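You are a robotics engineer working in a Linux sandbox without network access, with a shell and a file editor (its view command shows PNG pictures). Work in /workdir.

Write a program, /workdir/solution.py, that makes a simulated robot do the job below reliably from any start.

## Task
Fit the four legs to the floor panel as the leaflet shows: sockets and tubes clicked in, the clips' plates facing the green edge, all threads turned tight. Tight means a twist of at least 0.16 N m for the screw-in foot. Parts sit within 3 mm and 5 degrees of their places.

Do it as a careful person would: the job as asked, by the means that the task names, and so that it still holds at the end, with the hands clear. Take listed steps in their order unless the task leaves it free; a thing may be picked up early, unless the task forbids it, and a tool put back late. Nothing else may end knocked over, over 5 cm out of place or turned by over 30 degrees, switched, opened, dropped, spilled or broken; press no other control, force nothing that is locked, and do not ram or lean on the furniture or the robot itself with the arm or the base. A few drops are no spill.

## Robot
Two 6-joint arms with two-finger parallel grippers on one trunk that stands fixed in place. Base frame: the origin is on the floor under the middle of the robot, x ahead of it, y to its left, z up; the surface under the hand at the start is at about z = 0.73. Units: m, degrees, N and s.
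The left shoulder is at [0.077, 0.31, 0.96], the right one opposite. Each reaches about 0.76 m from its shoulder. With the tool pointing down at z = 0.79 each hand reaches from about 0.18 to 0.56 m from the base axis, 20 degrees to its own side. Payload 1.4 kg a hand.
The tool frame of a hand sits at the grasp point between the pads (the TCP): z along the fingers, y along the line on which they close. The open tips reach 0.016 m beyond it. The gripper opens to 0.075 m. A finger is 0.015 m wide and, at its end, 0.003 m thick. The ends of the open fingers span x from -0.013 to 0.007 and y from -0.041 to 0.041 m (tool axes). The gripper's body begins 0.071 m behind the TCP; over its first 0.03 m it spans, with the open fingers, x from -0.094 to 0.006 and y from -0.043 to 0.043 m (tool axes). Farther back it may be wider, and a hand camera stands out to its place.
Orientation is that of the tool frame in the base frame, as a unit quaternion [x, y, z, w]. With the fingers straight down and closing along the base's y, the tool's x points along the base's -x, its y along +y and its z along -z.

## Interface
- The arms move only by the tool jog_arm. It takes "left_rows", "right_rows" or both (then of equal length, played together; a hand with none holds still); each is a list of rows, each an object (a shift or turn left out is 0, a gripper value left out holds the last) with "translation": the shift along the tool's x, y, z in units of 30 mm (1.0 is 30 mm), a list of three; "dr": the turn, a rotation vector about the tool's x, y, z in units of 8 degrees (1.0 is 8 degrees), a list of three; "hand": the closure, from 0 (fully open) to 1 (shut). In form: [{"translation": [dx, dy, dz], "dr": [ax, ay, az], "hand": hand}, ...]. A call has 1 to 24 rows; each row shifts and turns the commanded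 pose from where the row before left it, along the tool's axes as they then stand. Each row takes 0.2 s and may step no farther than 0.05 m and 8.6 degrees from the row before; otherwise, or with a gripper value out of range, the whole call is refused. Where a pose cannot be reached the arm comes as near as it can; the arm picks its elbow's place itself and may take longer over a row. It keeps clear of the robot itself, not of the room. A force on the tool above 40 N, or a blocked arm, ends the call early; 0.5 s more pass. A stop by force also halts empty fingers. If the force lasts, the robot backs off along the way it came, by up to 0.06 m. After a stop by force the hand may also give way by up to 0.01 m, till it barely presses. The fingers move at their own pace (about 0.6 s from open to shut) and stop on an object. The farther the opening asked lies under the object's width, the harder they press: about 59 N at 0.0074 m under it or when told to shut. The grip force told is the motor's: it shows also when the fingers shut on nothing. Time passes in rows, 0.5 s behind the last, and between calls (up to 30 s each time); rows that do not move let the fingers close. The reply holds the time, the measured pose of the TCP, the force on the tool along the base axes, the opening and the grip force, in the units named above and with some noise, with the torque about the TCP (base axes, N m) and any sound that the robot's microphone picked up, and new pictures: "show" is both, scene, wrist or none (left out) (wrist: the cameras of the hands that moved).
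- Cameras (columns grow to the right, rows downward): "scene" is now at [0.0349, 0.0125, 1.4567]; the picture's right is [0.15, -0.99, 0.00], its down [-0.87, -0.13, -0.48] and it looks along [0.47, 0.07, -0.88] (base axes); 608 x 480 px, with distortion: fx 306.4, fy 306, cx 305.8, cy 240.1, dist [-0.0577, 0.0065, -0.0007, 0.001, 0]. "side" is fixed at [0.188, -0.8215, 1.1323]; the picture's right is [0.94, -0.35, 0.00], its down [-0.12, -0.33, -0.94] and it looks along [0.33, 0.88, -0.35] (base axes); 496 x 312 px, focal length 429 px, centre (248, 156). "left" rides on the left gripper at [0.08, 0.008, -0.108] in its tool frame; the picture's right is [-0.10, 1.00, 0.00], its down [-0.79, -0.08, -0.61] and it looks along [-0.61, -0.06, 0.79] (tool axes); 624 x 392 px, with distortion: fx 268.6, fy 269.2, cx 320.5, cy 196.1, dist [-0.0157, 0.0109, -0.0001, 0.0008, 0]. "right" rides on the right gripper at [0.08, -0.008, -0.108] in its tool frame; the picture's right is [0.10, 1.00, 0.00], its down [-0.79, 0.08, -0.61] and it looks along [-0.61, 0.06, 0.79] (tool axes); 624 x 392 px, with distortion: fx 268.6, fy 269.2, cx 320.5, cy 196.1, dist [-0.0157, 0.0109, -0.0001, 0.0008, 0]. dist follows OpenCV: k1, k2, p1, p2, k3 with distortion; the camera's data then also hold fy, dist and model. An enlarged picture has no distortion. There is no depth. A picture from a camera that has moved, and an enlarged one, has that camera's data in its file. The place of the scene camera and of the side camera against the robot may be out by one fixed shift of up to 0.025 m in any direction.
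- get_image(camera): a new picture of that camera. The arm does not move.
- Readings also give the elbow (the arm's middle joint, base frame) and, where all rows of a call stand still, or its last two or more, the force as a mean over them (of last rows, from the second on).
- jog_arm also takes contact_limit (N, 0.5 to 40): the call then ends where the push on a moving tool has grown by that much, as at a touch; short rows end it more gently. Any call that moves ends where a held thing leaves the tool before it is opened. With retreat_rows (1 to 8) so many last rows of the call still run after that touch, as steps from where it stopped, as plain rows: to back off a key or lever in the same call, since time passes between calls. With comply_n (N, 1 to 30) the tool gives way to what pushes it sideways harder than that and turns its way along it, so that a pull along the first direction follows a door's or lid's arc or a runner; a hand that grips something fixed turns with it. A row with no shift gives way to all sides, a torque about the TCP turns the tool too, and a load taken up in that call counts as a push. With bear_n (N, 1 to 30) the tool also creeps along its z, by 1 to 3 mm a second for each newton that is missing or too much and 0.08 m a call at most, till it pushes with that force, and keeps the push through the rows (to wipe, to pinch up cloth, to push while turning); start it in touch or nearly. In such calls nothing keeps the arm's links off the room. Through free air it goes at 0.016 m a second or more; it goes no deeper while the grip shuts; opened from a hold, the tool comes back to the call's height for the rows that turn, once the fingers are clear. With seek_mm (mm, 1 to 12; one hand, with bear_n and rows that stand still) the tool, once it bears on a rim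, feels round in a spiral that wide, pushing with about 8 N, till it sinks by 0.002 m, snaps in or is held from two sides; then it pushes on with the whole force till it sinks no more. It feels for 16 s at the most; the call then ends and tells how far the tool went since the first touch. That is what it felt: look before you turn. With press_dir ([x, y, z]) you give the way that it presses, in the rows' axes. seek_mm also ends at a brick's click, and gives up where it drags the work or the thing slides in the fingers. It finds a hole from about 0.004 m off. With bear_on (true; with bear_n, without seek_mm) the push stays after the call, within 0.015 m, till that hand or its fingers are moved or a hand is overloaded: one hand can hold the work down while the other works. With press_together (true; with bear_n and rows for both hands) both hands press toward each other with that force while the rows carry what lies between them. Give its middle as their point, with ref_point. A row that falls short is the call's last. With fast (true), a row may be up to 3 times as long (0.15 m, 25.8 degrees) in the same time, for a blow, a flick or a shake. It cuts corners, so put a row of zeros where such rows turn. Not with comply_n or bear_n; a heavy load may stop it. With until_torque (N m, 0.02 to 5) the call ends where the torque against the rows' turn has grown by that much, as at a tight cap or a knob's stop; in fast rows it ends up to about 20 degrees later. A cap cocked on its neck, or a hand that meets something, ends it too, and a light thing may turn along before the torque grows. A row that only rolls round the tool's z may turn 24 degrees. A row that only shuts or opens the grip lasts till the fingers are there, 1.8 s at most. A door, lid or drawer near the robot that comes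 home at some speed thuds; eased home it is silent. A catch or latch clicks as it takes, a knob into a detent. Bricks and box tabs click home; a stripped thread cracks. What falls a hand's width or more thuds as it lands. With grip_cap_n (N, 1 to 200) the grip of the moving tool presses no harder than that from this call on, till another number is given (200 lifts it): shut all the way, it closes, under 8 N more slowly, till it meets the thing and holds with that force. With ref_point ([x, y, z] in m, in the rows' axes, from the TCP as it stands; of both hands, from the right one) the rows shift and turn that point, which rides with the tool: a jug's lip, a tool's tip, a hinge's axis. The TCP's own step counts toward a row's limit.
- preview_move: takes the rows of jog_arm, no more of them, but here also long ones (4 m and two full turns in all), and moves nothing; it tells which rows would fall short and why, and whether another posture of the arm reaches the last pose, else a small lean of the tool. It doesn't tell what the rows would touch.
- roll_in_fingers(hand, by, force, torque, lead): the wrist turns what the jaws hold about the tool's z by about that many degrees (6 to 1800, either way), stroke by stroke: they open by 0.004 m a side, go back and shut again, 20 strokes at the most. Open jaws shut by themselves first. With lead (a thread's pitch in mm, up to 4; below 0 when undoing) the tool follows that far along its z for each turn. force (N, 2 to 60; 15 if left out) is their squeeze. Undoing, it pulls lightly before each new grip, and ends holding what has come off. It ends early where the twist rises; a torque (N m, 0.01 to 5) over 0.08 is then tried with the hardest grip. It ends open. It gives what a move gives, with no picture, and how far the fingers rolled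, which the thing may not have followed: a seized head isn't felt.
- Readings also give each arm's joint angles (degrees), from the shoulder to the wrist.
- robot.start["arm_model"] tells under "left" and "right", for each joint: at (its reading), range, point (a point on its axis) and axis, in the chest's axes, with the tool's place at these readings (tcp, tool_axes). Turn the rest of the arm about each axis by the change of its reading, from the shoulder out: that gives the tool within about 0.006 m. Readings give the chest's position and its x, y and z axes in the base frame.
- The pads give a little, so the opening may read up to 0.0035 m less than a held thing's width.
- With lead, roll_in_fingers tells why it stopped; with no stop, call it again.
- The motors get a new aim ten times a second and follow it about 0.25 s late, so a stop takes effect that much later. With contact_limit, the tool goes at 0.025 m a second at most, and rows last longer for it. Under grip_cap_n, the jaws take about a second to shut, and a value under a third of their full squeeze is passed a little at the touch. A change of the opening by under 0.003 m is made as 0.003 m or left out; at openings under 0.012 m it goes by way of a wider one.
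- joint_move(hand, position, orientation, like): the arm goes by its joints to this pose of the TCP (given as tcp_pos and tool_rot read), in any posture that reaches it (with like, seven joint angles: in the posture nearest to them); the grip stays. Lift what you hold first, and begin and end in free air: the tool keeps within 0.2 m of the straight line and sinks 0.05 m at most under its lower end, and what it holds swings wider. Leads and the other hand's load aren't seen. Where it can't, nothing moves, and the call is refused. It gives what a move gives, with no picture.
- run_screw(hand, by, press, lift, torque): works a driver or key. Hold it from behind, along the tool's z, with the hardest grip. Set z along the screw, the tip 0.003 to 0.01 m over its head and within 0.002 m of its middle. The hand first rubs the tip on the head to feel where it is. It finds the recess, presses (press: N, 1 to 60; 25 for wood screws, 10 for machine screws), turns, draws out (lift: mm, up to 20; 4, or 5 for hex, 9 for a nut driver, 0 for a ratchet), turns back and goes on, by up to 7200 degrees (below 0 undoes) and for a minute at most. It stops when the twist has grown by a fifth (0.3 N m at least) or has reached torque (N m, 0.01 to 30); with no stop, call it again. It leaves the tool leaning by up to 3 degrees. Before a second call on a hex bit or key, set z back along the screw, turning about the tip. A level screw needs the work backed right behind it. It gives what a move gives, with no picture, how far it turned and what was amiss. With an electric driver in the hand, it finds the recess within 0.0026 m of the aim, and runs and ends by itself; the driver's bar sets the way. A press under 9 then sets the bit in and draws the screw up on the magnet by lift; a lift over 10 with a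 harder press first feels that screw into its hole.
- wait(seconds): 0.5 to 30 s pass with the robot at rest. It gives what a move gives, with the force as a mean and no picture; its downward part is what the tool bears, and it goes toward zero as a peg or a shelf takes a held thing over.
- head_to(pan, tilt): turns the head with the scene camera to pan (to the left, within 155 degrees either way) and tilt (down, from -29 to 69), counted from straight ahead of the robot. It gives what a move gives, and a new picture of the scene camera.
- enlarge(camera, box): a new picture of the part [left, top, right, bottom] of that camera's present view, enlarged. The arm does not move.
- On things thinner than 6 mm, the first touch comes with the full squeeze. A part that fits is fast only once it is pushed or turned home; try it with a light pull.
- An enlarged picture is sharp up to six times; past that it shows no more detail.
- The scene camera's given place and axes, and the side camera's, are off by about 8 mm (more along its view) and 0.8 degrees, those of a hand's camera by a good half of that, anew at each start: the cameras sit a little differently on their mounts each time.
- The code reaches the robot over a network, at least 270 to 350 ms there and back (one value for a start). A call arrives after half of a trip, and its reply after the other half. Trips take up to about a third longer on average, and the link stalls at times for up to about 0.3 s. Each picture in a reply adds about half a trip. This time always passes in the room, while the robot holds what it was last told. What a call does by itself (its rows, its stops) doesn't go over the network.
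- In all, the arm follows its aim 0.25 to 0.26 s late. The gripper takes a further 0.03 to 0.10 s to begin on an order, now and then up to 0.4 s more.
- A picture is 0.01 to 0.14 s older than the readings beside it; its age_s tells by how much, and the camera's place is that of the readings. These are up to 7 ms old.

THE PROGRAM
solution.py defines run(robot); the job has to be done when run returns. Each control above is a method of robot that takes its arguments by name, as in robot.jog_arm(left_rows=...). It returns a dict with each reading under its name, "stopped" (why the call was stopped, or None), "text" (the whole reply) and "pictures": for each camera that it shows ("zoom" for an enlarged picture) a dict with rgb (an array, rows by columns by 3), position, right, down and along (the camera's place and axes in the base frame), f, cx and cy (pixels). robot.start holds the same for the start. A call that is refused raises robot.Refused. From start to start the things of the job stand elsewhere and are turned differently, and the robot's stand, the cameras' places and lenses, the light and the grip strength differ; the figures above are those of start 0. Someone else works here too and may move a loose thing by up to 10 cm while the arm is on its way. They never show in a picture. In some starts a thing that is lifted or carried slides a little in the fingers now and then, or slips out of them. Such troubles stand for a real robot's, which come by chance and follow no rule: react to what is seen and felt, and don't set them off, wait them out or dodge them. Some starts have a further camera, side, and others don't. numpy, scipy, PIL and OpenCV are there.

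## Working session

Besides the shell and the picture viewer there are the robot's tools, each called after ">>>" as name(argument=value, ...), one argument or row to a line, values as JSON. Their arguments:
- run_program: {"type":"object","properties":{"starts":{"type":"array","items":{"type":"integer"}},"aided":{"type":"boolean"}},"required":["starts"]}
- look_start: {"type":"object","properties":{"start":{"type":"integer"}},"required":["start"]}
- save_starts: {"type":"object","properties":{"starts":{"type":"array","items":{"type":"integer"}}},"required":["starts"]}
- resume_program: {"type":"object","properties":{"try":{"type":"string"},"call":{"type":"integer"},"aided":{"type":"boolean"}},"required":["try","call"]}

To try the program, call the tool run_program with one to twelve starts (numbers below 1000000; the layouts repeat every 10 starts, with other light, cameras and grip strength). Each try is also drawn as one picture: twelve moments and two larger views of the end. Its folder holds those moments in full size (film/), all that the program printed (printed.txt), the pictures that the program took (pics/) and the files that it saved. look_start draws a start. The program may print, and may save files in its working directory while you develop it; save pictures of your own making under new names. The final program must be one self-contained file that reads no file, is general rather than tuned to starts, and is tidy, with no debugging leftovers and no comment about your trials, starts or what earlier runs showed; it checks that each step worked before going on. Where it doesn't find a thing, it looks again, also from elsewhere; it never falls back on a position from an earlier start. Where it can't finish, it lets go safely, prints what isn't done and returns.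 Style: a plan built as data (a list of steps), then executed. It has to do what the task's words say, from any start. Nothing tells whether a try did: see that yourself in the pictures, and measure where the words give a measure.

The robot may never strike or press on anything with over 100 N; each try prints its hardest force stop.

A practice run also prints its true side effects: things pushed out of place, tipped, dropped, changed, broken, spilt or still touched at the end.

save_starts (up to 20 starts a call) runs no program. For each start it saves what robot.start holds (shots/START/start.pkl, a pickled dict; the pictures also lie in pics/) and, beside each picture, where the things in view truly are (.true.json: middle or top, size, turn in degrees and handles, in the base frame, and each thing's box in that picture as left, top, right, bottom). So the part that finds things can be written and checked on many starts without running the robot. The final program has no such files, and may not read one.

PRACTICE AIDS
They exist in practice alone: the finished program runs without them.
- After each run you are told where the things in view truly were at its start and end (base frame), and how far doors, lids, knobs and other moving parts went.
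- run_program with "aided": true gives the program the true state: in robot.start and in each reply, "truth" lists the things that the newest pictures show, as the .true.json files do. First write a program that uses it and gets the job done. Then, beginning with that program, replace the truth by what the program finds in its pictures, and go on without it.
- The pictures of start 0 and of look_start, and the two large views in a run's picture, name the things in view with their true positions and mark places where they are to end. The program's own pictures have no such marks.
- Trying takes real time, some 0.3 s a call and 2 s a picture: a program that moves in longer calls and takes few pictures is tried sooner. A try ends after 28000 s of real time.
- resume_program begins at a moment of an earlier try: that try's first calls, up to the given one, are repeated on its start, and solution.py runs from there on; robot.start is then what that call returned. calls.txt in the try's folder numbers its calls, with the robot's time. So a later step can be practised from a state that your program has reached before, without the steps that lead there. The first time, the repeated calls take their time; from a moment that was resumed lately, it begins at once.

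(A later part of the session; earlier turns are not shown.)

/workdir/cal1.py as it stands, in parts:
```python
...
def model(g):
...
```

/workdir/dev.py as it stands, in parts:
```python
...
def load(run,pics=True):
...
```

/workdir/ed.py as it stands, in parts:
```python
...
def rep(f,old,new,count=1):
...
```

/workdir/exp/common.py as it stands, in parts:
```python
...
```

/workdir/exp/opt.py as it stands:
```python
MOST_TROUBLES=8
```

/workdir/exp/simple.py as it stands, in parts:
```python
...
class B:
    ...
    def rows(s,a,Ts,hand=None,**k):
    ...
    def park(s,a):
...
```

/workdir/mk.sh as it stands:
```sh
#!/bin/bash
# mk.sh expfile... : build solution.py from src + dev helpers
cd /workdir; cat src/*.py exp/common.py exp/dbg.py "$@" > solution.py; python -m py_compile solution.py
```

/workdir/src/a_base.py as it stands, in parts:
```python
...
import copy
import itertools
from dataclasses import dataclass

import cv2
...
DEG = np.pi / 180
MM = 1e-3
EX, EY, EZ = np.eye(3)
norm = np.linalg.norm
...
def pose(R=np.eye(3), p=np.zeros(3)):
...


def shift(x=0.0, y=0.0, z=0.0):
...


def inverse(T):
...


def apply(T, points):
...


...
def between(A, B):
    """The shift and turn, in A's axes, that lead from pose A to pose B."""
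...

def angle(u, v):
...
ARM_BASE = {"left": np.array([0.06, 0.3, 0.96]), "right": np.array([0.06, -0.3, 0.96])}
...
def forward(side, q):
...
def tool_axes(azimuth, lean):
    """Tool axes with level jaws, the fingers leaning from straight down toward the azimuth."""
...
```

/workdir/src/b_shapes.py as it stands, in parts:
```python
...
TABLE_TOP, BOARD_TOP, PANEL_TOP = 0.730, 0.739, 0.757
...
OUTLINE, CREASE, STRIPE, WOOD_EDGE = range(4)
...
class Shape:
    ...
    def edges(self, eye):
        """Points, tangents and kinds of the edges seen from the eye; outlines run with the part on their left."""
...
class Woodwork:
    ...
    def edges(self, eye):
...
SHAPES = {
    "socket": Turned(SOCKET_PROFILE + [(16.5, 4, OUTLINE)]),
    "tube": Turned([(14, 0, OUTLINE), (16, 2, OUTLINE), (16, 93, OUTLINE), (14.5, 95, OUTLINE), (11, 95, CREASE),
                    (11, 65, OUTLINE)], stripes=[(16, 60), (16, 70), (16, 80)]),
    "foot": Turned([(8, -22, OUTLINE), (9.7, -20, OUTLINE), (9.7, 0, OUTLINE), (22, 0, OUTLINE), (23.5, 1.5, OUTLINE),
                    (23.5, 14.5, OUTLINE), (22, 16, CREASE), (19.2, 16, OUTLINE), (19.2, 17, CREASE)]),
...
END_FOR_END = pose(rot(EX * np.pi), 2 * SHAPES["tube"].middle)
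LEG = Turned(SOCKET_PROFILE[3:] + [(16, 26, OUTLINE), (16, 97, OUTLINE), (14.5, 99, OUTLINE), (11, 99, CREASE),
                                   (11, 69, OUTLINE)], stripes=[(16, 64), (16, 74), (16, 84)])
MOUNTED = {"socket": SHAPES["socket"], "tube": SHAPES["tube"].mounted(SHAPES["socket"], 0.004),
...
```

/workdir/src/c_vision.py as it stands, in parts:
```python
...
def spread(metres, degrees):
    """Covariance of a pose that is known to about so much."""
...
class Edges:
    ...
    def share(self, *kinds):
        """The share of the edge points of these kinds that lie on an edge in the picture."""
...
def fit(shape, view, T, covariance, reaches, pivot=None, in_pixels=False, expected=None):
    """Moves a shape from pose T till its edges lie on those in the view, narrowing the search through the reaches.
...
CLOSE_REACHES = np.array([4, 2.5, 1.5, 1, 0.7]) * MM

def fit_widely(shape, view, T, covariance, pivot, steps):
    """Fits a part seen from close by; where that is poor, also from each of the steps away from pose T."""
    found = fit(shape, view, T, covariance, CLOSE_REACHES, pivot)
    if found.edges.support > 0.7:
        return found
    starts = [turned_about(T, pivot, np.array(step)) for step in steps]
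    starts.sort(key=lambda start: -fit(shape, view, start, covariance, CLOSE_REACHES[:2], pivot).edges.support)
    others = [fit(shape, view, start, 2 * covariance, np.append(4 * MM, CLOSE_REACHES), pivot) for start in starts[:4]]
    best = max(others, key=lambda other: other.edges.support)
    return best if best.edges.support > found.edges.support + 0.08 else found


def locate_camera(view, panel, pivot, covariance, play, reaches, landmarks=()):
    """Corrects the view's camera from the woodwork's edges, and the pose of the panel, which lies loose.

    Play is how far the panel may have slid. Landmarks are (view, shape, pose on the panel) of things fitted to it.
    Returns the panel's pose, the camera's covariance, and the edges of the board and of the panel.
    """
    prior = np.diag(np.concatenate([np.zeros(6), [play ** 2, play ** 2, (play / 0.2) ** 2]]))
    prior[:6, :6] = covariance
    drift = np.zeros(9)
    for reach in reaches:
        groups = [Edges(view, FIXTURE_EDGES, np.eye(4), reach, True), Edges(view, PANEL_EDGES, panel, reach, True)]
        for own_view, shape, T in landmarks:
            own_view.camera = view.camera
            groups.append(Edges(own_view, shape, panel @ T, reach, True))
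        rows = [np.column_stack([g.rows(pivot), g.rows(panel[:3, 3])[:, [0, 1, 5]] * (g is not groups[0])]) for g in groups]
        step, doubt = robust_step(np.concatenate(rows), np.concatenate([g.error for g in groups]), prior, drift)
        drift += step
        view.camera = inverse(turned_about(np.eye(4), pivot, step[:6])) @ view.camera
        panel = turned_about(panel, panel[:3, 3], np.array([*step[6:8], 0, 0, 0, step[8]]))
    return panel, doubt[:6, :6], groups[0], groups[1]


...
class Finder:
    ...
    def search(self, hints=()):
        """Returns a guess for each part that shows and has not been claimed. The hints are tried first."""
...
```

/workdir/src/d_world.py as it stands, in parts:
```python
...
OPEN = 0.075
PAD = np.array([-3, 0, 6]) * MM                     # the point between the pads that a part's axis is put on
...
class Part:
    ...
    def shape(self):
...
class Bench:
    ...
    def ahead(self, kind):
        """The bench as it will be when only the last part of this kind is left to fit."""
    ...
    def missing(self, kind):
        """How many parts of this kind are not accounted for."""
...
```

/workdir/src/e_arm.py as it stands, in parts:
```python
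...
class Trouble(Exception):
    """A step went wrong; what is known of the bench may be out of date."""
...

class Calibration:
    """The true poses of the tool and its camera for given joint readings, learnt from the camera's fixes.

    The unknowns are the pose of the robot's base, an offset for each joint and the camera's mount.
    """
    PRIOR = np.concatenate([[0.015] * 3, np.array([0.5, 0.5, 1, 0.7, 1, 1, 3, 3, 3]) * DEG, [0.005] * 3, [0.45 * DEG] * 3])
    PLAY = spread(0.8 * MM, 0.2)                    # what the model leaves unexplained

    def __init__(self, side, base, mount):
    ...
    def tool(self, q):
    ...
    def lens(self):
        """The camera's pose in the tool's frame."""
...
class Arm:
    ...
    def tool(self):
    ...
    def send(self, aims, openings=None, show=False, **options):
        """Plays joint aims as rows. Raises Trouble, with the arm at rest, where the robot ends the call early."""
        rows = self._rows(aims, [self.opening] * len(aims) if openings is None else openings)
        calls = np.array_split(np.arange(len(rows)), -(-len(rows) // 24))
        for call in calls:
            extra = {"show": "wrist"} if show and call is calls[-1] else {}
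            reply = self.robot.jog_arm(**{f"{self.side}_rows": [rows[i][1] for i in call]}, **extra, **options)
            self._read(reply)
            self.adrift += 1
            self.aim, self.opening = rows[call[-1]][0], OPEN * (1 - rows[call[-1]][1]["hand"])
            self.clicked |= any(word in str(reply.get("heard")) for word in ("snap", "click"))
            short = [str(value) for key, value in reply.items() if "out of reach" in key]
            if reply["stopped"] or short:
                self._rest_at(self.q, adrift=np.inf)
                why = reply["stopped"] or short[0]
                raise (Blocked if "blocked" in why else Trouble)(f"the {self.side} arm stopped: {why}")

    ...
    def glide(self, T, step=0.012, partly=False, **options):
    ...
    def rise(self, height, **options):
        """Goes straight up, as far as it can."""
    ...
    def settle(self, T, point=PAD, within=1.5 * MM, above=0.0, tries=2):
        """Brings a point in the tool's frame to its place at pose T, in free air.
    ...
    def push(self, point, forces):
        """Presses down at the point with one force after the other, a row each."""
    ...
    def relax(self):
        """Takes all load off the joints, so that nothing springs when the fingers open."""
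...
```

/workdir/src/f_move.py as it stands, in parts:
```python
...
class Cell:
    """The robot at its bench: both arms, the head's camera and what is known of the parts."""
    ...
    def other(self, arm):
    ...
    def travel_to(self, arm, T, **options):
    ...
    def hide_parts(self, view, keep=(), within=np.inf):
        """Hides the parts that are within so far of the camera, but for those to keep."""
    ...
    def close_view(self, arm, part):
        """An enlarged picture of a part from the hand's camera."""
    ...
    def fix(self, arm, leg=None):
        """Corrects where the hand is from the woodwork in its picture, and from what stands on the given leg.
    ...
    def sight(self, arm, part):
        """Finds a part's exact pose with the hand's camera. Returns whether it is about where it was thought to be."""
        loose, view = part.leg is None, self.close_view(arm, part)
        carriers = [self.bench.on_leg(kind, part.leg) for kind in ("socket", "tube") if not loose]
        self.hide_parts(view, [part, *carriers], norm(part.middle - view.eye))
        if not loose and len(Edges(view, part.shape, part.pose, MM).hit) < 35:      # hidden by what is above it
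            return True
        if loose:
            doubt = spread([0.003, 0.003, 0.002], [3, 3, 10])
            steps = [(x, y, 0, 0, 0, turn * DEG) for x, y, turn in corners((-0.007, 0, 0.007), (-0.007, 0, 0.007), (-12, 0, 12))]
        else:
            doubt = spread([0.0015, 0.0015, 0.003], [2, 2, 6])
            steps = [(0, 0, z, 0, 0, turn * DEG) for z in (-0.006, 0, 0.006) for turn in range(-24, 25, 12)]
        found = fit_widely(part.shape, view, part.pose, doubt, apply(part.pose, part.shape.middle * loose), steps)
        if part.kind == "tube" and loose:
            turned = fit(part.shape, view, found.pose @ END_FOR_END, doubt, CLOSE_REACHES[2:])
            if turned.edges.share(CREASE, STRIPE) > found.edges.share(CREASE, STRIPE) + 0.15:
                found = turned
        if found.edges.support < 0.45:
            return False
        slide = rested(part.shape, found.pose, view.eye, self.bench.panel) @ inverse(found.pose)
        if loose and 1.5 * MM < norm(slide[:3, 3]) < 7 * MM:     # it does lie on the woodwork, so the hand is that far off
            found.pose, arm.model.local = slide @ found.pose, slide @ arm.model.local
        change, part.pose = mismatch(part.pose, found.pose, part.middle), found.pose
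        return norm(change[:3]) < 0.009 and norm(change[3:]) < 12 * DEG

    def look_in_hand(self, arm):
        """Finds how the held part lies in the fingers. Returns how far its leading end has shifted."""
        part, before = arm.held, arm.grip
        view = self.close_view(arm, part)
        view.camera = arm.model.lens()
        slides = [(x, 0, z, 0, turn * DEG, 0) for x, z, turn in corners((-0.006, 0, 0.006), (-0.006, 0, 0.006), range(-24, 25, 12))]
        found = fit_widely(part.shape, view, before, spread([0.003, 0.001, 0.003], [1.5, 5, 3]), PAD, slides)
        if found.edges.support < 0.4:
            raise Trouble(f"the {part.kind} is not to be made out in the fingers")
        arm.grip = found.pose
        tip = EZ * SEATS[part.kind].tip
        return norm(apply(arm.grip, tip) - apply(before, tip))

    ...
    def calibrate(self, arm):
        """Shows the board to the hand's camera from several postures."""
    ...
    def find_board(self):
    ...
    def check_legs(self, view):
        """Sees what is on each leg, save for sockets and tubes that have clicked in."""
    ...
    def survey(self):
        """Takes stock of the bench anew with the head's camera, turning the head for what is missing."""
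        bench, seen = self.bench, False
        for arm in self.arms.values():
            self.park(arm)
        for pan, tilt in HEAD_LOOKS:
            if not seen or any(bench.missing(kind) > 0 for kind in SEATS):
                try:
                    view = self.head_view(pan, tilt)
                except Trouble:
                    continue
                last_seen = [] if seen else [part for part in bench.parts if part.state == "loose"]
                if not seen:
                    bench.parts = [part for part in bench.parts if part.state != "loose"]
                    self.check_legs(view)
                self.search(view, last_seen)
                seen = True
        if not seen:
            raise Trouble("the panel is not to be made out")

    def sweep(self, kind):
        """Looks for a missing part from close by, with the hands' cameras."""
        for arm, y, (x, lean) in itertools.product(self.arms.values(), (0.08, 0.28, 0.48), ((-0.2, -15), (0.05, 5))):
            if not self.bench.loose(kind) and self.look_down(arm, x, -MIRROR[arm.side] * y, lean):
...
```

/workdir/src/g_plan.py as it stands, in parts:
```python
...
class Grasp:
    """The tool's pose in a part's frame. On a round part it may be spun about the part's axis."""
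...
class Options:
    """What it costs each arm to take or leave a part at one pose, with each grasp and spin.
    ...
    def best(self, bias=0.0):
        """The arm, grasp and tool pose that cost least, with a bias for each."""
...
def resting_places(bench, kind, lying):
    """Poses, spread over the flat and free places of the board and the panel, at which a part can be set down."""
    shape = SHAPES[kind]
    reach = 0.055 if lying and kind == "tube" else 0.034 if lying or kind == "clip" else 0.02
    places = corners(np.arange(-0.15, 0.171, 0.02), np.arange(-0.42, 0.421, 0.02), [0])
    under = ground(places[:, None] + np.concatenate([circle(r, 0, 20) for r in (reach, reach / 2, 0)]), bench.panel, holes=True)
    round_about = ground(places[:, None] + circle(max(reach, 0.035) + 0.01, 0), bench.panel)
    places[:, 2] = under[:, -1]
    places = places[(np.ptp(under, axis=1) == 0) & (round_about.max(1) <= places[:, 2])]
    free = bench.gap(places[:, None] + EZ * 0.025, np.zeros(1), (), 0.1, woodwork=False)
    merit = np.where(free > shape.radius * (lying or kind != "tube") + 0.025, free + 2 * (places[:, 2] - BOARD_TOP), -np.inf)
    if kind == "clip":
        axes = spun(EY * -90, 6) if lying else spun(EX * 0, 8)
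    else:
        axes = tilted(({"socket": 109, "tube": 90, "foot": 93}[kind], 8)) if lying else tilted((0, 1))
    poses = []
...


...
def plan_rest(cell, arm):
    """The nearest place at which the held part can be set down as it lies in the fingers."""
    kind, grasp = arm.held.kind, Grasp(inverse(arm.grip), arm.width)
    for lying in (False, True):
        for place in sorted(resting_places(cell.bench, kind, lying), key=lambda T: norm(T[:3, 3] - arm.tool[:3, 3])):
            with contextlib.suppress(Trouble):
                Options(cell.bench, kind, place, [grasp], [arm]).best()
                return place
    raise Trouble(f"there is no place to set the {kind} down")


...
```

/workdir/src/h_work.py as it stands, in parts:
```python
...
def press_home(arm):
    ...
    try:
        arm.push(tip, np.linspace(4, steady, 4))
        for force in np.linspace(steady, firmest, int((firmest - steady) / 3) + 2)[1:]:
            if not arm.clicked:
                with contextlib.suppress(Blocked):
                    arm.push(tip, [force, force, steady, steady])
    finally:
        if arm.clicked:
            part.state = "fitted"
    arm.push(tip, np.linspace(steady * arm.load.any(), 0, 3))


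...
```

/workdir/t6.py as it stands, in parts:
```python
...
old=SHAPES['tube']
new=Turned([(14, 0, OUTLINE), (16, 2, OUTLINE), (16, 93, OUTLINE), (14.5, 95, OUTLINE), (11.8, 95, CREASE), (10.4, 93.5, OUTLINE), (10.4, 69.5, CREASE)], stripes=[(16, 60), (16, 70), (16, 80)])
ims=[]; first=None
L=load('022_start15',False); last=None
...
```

```bash
cd /workdir; cat > t.py <<'E'
from ed import rep
rep('a','import itertools\n','import itertools\nimport re\n')
rep('b','''(14.5, 95, OUTLINE), (11, 95, CREASE),
                    (11, 65, OUTLINE)], stripes''','''(14.5, 95, OUTLINE), (11.8, 95, CREASE),
                    (10.4, 93.5, OUTLINE), (10.4, 69.5, CREASE)], stripes''')
rep('b','''(14.5, 99, OUTLINE), (11, 99, CREASE),
                                   (11, 69, OUTLINE)], stripes''','''(14.5, 99, OUTLINE), (11.8, 99, CREASE),
                                   (10.4, 97.5, OUTLINE), (10.4, 73.5, CREASE)], stripes''')
rep('c','''def fit_widely(shape, view, T, covariance, pivot, steps):
    """Fits a part seen from close by; where that is poor, also from each of the steps away from pose T."""
    found = fit(shape, view, T, covariance, CLOSE_REACHES, pivot)
    if found.edges.support > 0.7:
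        return found
''','''def fit_widely(shape, view, T, covariance, pivot, steps, good_enough):
    """Fits a part seen from close by; where that is poor, also from each of the steps away from pose T."""
    found = fit(shape, view, T, covariance, CLOSE_REACHES, pivot)
    if found.edges.support > good_enough:
        return found
''')
rep('c','''def locate_camera(''','''def right_way_round(view, found, covariance):
    """A tube's fit, or the one end for end where that clearly meets its stripes and bore better."""
    turned = fit(SHAPES["tube"], view, found.pose @ END_FOR_END, covariance, CLOSE_REACHES[2:])
    return turned if turned.edges.share(CREASE, STRIPE) > max(found.edges.share(CREASE, STRIPE) + 0.15, 0.5) else found


def locate_camera(''')
rep('f','''apply(part.pose, part.shape.middle * loose), steps)
        if part.kind == "tube" and loose:
            turned = fit(part.shape, view, found.pose @ END_FOR_END, doubt, CLOSE_REACHES[2:])
            if turned.edges.share(CREASE, STRIPE) > found.edges.share(CREASE, STRIPE) + 0.15:
                found = turned
''','''apply(part.pose, part.shape.middle * loose), steps, 0.7)
        if part.kind == "tube" and loose:
            found = right_way_round(view, found, doubt)
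''')
rep('f','''        view = self.close_view(arm, part)
        view.camera = arm.model.lens()
''','''        view = self.close_view(arm, part)
        self.hide_parts(view, [part], norm(part.middle - view.eye))
        view.camera, doubt = arm.model.lens(), spread([0.003, 0.001, 0.003], [1.5, 5, 3])
''')
rep('f','''        found = fit_widely(part.shape, view, before, spread([0.003, 0.001, 0.003], [1.5, 5, 3]), PAD, slides)
        if found.edges.support < 0.4:
''','''        if part.kind == "tube" and angle(apply(inverse(before), view.eye) - part.shape.middle, -EZ) < 22 * DEG:
            found = fit(part.shape, view, before, doubt / 4, CLOSE_REACHES, PAD)    # its closed end does not show a tilt
        else:
            found = fit_widely(part.shape, view, before, doubt, PAD, slides, 0.8)
        if part.kind == "tube":
            found = right_way_round(view, found, doubt)
        if found.edges.support < 0.4:
''')
rep('f','''        bench, seen = self.bench, False
        for arm in self.arms.values():
            self.park(arm)
''','''        bench, seen = self.bench, False
        last_seen = [part for part in bench.parts if part.state == "loose"]
        for arm in self.arms.values():
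            self.park(arm)
''')
rep('f','''                last_seen = [] if seen else [part for part in bench.parts if part.state == "loose"]
                if not seen:
                    bench.parts = [part for part in bench.parts if part.state != "loose"]
                    self.check_legs(view)
                self.search(view, last_seen)
                seen = True
        if not seen:
            raise Trouble("the panel is not to be made out")
''','''                if not seen:
                    bench.parts = [part for part in bench.parts if part.state != "loose"]
                    self.check_legs(view)
                self.search(view, () if seen else last_seen)
                seen = True
        if not seen:
            raise Trouble("the panel is not to be made out")
        for part in sorted(last_seen, key=lambda part: not part.shifted):   # out of the head's sight, till a hand looks
            if bench.missing(part.kind) > 0 and all(norm(part.middle - other.middle) > 0.028 for other in bench.parts):
                bench.parts.append(part)
''')
rep('e','''class Calibration:''','''class Hemmed(Trouble):
    """An arm may not aim any farther beyond the work, and so cannot push harder."""


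class Calibration:''')
rep('e','''            self.adrift += 1
            self.aim, self.opening = rows[call[-1]][0], OPEN * (1 - rows[call[-1]][1]["hand"])
''','''            self.adrift += 1
            way = [self.aim] + [rows[i][0] for i in call]
            self.aim, self.opening = way[-1], OPEN * (1 - rows[call[-1]][1]["hand"])
''')
rep('e','''            if reply["stopped"] or short:
''','''            lack = short and re.search(r"row (\\d+).*short by ([\\d.]+) m", short[0])
            if lack and self.load.any() and not reply["stopped"]:
                a, b = way[int(lack[1]) - 1:int(lack[1]) + 1]
                length = norm(between(forward(self.side, a), forward(self.side, b))[:3])
                self.aim, self.adrift = b + (a - b) * min(float(lack[2]) / max(length, MM), 1), np.inf
                raise Hemmed(f"the {self.side} arm stopped: {short[0]}")
            if reply["stopped"] or short:
''')
rep('h','''        arm.push(tip, np.linspace(4, steady, 4))
        for force in np.linspace(steady, firmest, int((firmest - steady) / 3) + 2)[1:]:
            if not arm.clicked:
                with contextlib.suppress(Blocked):
                    arm.push(tip, [force, force, steady, steady])
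    finally:
''','''        arm.push(tip, np.linspace(4, steady, 4))
        for force in np.linspace(steady, firmest, int((firmest - steady) / 3) + 2)[1:]:
            if not arm.clicked:
                with contextlib.suppress(Blocked):
                    arm.push(tip, [force, force, steady, steady])
    except Hemmed as trouble:
        print(f"While pressing a {part.kind} home: {trouble}.")
    finally:
''')
rep('g','''    places = places[(np.ptp(under, axis=1) == 0) & (round_about.max(1) <= places[:, 2])]
''','''    marked = (places[:, 2] == PANEL_TOP) & (apply(inverse(bench.panel), places)[:, 0] < -0.075)
    places = places[(np.ptp(under, axis=1) == 0) & (round_about.max(1) <= places[:, 2]) & ~marked]
''')
rep('g','''    """The nearest place at which the held part can be set down as it lies in the fingers."""
    kind, grasp = arm.held.kind, Grasp(inverse(arm.grip), arm.width)
    for lying in (False, True):
        for place in sorted(resting_places(cell.bench, kind, lying), key=lambda T: norm(T[:3, 3] - arm.tool[:3, 3])):
            with contextlib.suppress(Trouble):
                Options(cell.bench, kind, place, [grasp], [arm]).best()
                return place
''','''    """The roomiest place at which the held part can be set down as it lies in the fingers."""
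    kind, grasp = arm.held.kind, Grasp(inverse(arm.grip), arm.width)
    for lying in (False, True):
        for place in resting_places(cell.bench.ahead(kind), kind, lying):
            with contextlib.suppress(Trouble):
                Options(cell.bench, kind, place, [grasp], [arm]).best()
                return place
''')
E
python t.py; cat ed.py; cat pl.py; export OMP_NUM_THREADS=1 OPENBLAS_NUM_THREADS=1; (python det.py 01234 > /tmp/d1.txt 2>&1 &) ; python det.py 56789 2>&1 | tail -12; sleep 5; cat /tmp/d1.txt | tail; cat det.py
```

```text
import glob
def rep(f,old,new,count=1):
    p=glob.glob('/workdir/src/%s_*.py'%f)[0] if len(f)==1 else '/workdir/'+f
    s=open(p).read()
    assert s.count(old)>=1,('NOT FOUND',f,old)
    assert count is None or s.count(old)==count,('COUNT',s.count(old),f,old)
    open(p,'w').write(s.replace(old,new))
from dev import *
import time,types
t0=time.time(); src('a','b','c','d','e','g'); print('load %.1f'%(time.time()-t0),{k:len(v) for k,v in GRASPS.items()})
LAY=pickle.load(open('data/layouts.pkl','rb'))
def fake(s,parts=None):
    base=shift(-PANELS[s][0]+.001,-PANELS[s][1],0); arms={}
    for side in SIDES:
        a=Arm.__new__(Arm); a.side=side; a.model=Calibration(side,base,np.eye(4)); a.held=None; a.width=OPEN; arms[side]=a
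    b=Bench(base); b.parts=[Part(k,T) for k,T in (parts or LAY[s])]
    return types.SimpleNamespace(arms=arms,bench=b,random=np.random.default_rng(0))
def simulate(c,verbose=True):
    ok=True; total=0
    for kind,legs in(('socket',(0,1,2,3)),('tube',(0,1,2,3)),('clip',(2,3)),('foot',(0,1,2,3))):
        out=[]
        if kind=='tube':
            for i in range(4):
                t=time.time(); m=plan_making_room(c)
                if not m: break
                out.append('ROOM %s %s->%s [%.0fs]'%(m.part.kind,(m.part.middle*1e3).round(),(m.place[:3,3]*1e3).round(),time.time()-t)); m.part.pose=m.place; total+=1
        for leg in legs:
            txt=''
            for i in range(5):
                t=time.time()
                try: m=plan_next(c,kind,leg,0.)
                except Trouble as e: txt+=' FAIL %s'%[(p.middle*1e3).round() for p in c.bench.loose(kind)]; ok=False; break
                total+=1; dt=time.time()-t
                txt+=('%.0f:'%m.cost if i==0 else '>')+('' if m.part.kind==kind else '('+m.part.kind+')')+'%s%d/%d'%(m.arm.side[0].upper(),round(apply(m.grasp.tool,PAD)[2]*1e3),round(m.grasp.lean/DEG))+('[%.0fs]'%dt if dt>2 else '')
                if m.place is None:
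                    m.part.pose,m.part.state,m.part.leg=c.bench.seat(kind,leg),'fitted',leg
                    if kind=='foot':
                        try: a,g,h,l=plan_strokes(c,m.part); txt+=' ~%s%d:%d'%(a.side[0].upper(),round(g.lean/DEG),round((h-l)/DEG))
                        except Trouble: txt+=' NOSTROKE'; ok=False
                    break
                m.part.pose=m.place; txt+='@t%d'%round(angle(m.place[:3,2],EZ)/DEG)
            out.append(txt)
        if verbose: print('   ',kind[0],' | '.join(out))
    return ok,total
if __name__=='__main__':
    for s in map(int,sys.argv[1]):
        t=time.time(); print(s,simulate(fake(s)),'%.0fs'%(time.time()-t))
5 14 11.4s sup 0.82 0.99 [ 0.1 -0.1] s0.87 f0.96 f0.73 f0.91 s0.96 t0.77 s0.88 f0.87 s0.92 t0.78 t0.85 t0.79 c0.87 c0.82
6 14 12.3s sup 0.73 0.99 [-0.  -0.1] s0.90 f0.84 s0.97 s0.98 f0.79 t0.84 f0.75 t0.85 t0.78 s0.85 t0.77 f0.63 c0.88 c0.84
7 14 10.5s sup 0.72 0.99 [-0.  -0.1] f0.88 f0.87 s0.96 s0.84 s0.89 f0.81 t0.79 t0.65 t0.83 s0.89 f0.82 t0.85 c0.83 c0.87
8 14 10.8s sup 0.70 0.99 [ 0.2 -0. ] s0.81 s0.97 t0.81 f0.80 t0.75 t0.75 f0.92 f0.66 f0.90 s0.86 t0.83 s0.83 c0.88 c0.70
9 14 11.2s sup 0.73 0.99 [ 0. -0.] s0.92 f0.95 f0.87 f0.77 s0.75 s0.89 t0.87 s0.88 f0.87 t0.80 t0.79 t0.81 c0.77 c0.89
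from dev import *
src('a','b','c')
import time
KINDS={'leg socket':'socket','leg tube':'tube','plinth clip':'clip','screw-in foot':'foot'}
ims=[]; res={}; tubes=[]
for s in map(int,sys.argv[1]):
    S,Z,cam=pickle.load(open(f'data/tiles{s}.pkl','rb')); t0=time.time(); v=stitched(View(S,cam),Z)
    panel,cov,e1,e2=locate_camera(v,np.eye(4),EZ*.75,spread(.005,.5),.002,(6,3,2))
    F=Finder(v,panel); like=F.likeness.copy(); parts=[(g.score,g.kind,g.pose) for g in F.search()]; res[s]=[(k,T) for _,k,T in parts]
    O=np.array([PANELS[s][0]-.001,PANELS[s][1],0]); tr=[t for t in truth(s) if t['name'] in KINDS]; out=[]
    for sc,k,T in parts:
        m=apply(T,SHAPES[k].middle); t=min(tr,key=lambda t:norm(t['centre']-O-m)); d=(m-t['centre']+O)*1e3; dt=angle(T[:3,2],EZ)/DEG-t['tilt']
        bad=KINDS[t['name']]!=k or norm(d)>4 or (abs(dt)>6 and not(k=='clip' and abs(dt)>174))
        if k=='tube':
            u=v.project(m); cv=v.copy(hidden=v.hidden*0); im=(255*np.minimum(v.rgb/255.,1)**.6).astype(np.uint8); cv2.circle(im,tuple(v.project(apply(T,EZ*.108)).astype(int).tolist()),7,(255,0,0),-1); tubes.append(cv2.getRectSubPix(im,(260,260),tuple(map(float,u))))
        out.append(('\n   BAD %s/%s %s t%d%+d %.2f\n  '%(k,t['name'],d.round(),t['tilt'],dt,sc)) if bad else '%s%.2f'%(k if '[' in k else k[0],sc))
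    print(s,len(parts),'%.1fs'%(time.time()-t0),'sup %.2f %.2f'%(e1.support,e2.support),(panel[:2,3]*1e3).round(1),' '.join(out))
    v.hidden[:]=0; im=None
    for sc,k,T in parts: im=draw(v,SHAPES[k],T,im)
    ims+=[im,cv2.resize(((like+1)*127).astype(np.uint8),im.shape[1::-1])]
save('a',grid(ims[:6],2,1000))
if len(res)==10: pickle.dump(res,open('data/layouts.pkl','wb'))
if len(sys.argv)>2:
    a=ims[0]; l=np.dstack([ims[1]]*3); w=a.shape[1]
    save('a',grid([np.hstack([x[100:760,int(w*.04):int(w*.34)],x[100:760,int(w*.54):int(w*.9)]]) for x in (a,l)],1))
save('b',grid(tubes,10,150))
```

```bash
cd /workdir; cat /tmp/d1.txt
cat > exp/push.py <<'E'
def _run(robot):
    cell=Cell(robot); cell.find_board(); cell.survey(); arm=cell.arms['right']; cell.calibrate(arm)
    p=np.array([-0.065,-0.1,0.80]); sh=apply(arm.model.base,ARM_BASE['right']); az=np.arctan2(*(p-sh)[1::-1])
    T=pose(tool_axes(az,0),p)
    cell.travel_to(arm,T,show=True); cell.fix(arm); arm.grasp(0); arm.settle(T)
    arm.glide(shift(0,0,-0.036)@T,0.005); arm.glide(shift(0.045*np.cos(az),0.045*np.sin(az),-0.036)@T,0.004); arm.relax(); arm.rise(0.08); cell.park(arm)
E
./mk.sh exp/push.py
```

```text
0 14 16.1s sup 0.73 0.99 [-0.1  0. ] s0.88 f0.85 t0.83 s0.86 s0.88 f0.82 s0.87 f0.89 f0.84 t0.85 t0.74 t0.77 c0.88 c0.85
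1 14 11.4s sup 0.71 0.99 [-0.1 -0.1] s0.94 f0.90 s0.96 s0.99 s0.88 f0.79 f0.91 t0.69 f0.80 t0.82 t0.80 t0.79 c0.82 c0.87
2 14 10.2s sup 0.75 0.99 [0.  0.1] s0.92 f0.89 f0.85 t0.91 t0.73 s0.87 s0.85 t0.76 s0.85 f0.80 t0.66 c0.82 c0.85 f0.82
3 14 10.6s sup 0.67 0.99 [-0.2  0. ] s0.83 s1.01 f0.86 f0.81 f0.80 f0.81 t0.90 t0.85 s0.88 t0.87 s0.98 t0.70 c0.78 c0.82
4 14 14.5s sup 0.66 0.99 [-0. -0.] f0.92 f0.91 s0.85 t0.74 s0.86 s0.95 f0.92 s0.91 f0.69 t0.71 t0.78 t0.79 c0.85 c0.86
```

>>> run_program(
  starts=[9],
  aided=true,
)

```text
start 9: the program ran to its end; ended at 62 s after 27 calls; force stops 0; side effects: none; picture: runs/023_start9/film.png
truly, at the start (base frame, m): plinth clip middle [0.565, 0.453, 0.748], turned -68.0 degrees; plinth clip middle [0.249, 0.315, 0.748], turned 130.0 degrees; leg socket middle [0.269, 0.455, 0.758], turned -153.0 degrees; leg tube middle [0.542, -0.264, 0.755], turned 176.0 degrees; screw-in foot middle [0.277, -0.242, 0.758], turned 6.0 degrees; leg socket middle [0.572, 0.35, 0.757], turned 121.0 degrees; leg tube middle [0.505, -0.367, 0.752], turned -73.0 degrees; screw-in foot middle [0.367, -0.349, 0.758], turned -162.0 degrees; leg socket middle [0.419, 0.513, 0.757], turned -173.0 degrees; leg tube middle [0.554, -0.186, 0.755], turned -138.0 degrees; screw-in foot middle [0.598, -0.107, 0.758], turned -12.0 degrees; leg socket middle [0.473, 0.427, 0.758], turned 17.0 degrees; leg tube middle [0.238, -0.03, 0.755], turned -40.0 degrees; screw-in foot middle [0.422, -0.214, 0.758], turned -5.0 degrees; electric cross screwdriver middle [0.679, -0.118, 0.889], turned -90.0 degrees; cross screwdriver middle [0.68, -0.201, 0.831], turned -90.0 degrees
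truly, at the end (base frame, m): plinth clip middle [0.565, 0.453, 0.748], turned -68.0 degrees; plinth clip middle [0.249, 0.315, 0.748], turned 130.0 degrees; leg socket middle [0.269, 0.455, 0.758], turned -153.0 degrees; leg tube middle [0.543, -0.264, 0.755], turned 176.0 degrees; screw-in foot middle [0.277, -0.242, 0.758], turned 6.0 degrees; leg socket middle [0.572, 0.35, 0.757], turned 121.0 degrees; leg tube middle [0.505, -0.367, 0.752], turned -73.0 degrees; screw-in foot middle [0.367, -0.349, 0.758], turned -161.0 degrees; leg socket middle [0.419, 0.513, 0.757], turned -173.0 degrees; leg tube middle [0.554, -0.186, 0.755], turned -138.0 degrees; screw-in foot middle [0.598, -0.107, 0.758], turned -12.0 degrees; leg socket middle [0.473, 0.427, 0.758], turned 17.0 degrees; leg tube middle [0.238, -0.03, 0.755], turned -40.0 degrees; screw-in foot middle [0.422, -0.214, 0.758], turned -5.0 degrees
truly, parts that move: way bar (green end pushed in: it drives in; red: o slides from -5 (shut) to 5 (open) mm: 5 at the start, 5 to 5 on the way, 5 at the end
calls 27 time 62 cpu 12
```

```bash
cd /workdir; cat runs/023_start9/log.txt | cut -c1-200; cat runs/023_start9/printed.txt; tail -8 runs/023_start9/calls.txt | cut -c1-250; python tr.py 023_start9 0 panel,0,0
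```

```text
  14    7     head 0 58 0.73/622 0.99/170 panel (-0.0 -0.0) 0.0
  14    7     seated socket (-65.1 99.9) -0.49 (-0.1 -0.1 -0.3|0.1 -0.1 -0.0)
  14    7     seated socket (-65.0 -100.1) -0.50 (0.2 -0.0 0.5|0.0 0.2 0.0)
  14    7     seated socket (84.9 100.0) -0.50 (0.0 0.0 0.2|0.0 -0.0 -0.0)
  14    7     seated socket (85.0 -100.0) -0.49 (-0.2 -0.0 -0.8|0.0 -0.3 0.0)
  14    7     found s0.94 f0.95 f0.86 f0.77 s0.76 s0.88 f0.87 s0.88 t0.87 t0.79 t0.76 t0.81 c0.74 c0.85
  14    7     missing {}
  15   27     mount True 0.97 (2.9 1.5 -10.7|-0.0 0.1 0.0)
  15   27     fix r OK x1 0.87/390 0.99/132 surprise (15.6 4.0 -0.5|-0.5 3.3 -2.5) sd (0.2 0.1 0.2) panel (0.1 -0.0) 0.0
  16   31     fix r OK x1 0.88/323 0.99/151 surprise (1.1 -2.3 -2.6|-0.6 0.1 -0.0) sd (0.2 0.2 0.2) panel (0.2 -0.0) 0.0
  17   35     fix r OK x1 0.92/216 0.95/37 surprise (-0.5 -0.6 -1.2|-0.4 0.6 -0.1) sd (0.4 0.5 0.2) panel (0.1 -0.1) 0.0
  18   39     fix r OK x1 0.83/203 0.98/125 surprise (0.6 -3.2 -1.9|-0.7 0.0 0.5) sd (0.6 0.5 0.3) panel (0.4 -0.0) 0.1
  19   42     fix r OK x1 0.81/148 0.97/77 surprise (3.1 -1.8 0.5|-0.4 0.2 -0.1) sd (0.2 0.1 0.2) panel (-0.4 0.1) -0.0
  20   44     shut w 0.0 off (0.8 0.4 -1.7|-0.1 0.0 0.1)
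  27   62 END cpu 12
calls 27 time 62 cpu 12
20 43.5 s jog_arm
21 45.0 s jog_arm
22 47.9 s jog_arm
23 51.5 s jog_arm
24 53.2 s jog_arm
25 56.0 s jog_arm
26 60.9 s jog_arm
27 61.9 s joint_move
panel,0,0 15:1 0 748 y-90 t0
```

View /workdir/runs/023_start9/film.png

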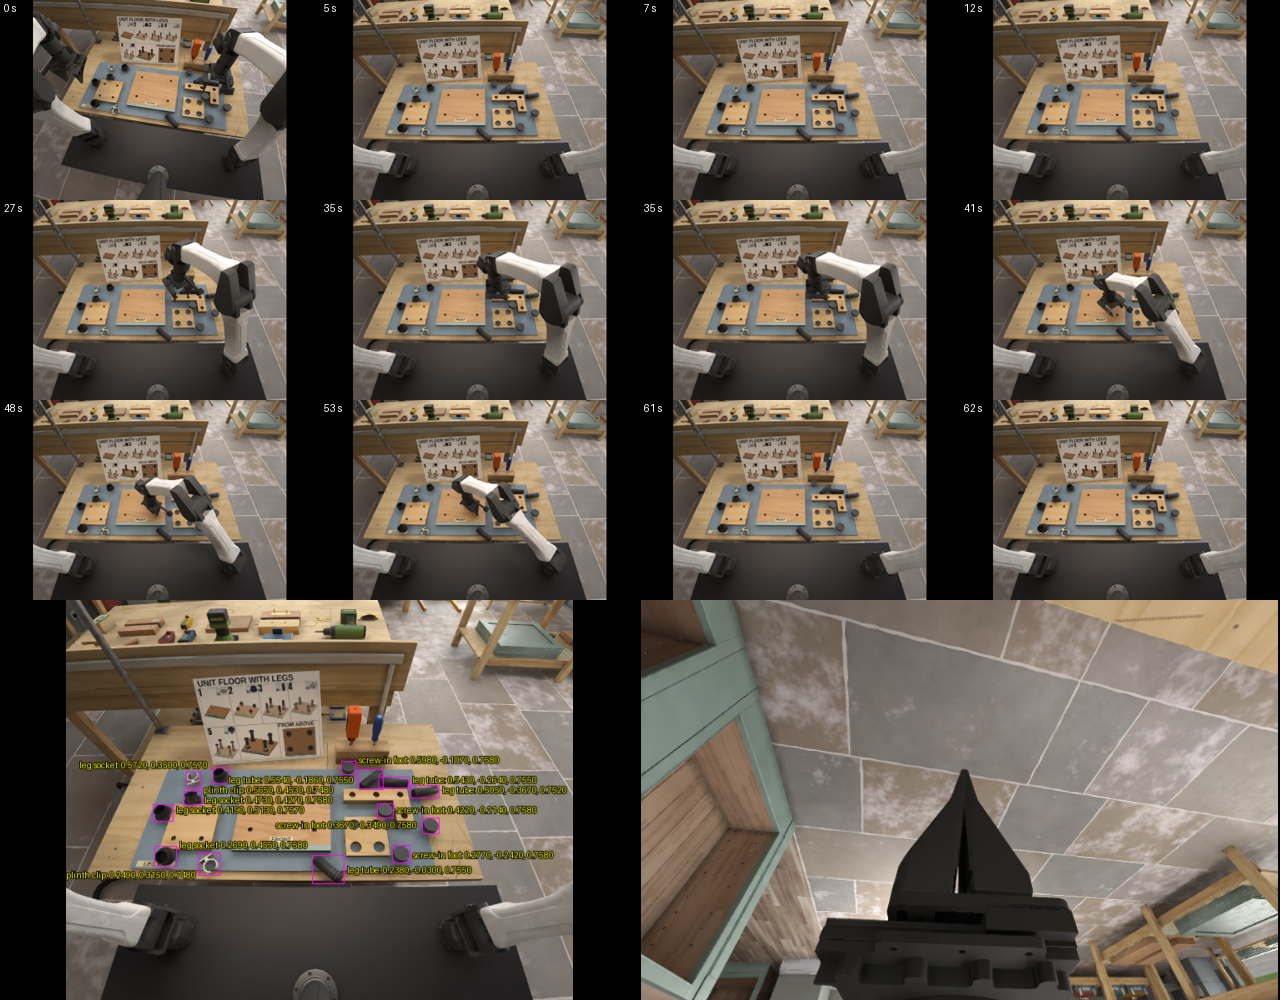

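```bash
cd /workdir; free -m; nproc; df -h /workdir | tail -1; rm -rf runs/0{04,05,06,07,08,09,10,11,12,13,14,15,16,17}_start*/{pics,film}; ./mk.sh exp/opt.py
```

```text
               total        used        free      shared  buff/cache   available
Mem:            3984         330        3456          13         420        3654
Swap:              0           0           0
2
/dev/vda        252G  2.3G   79G   3% /
```

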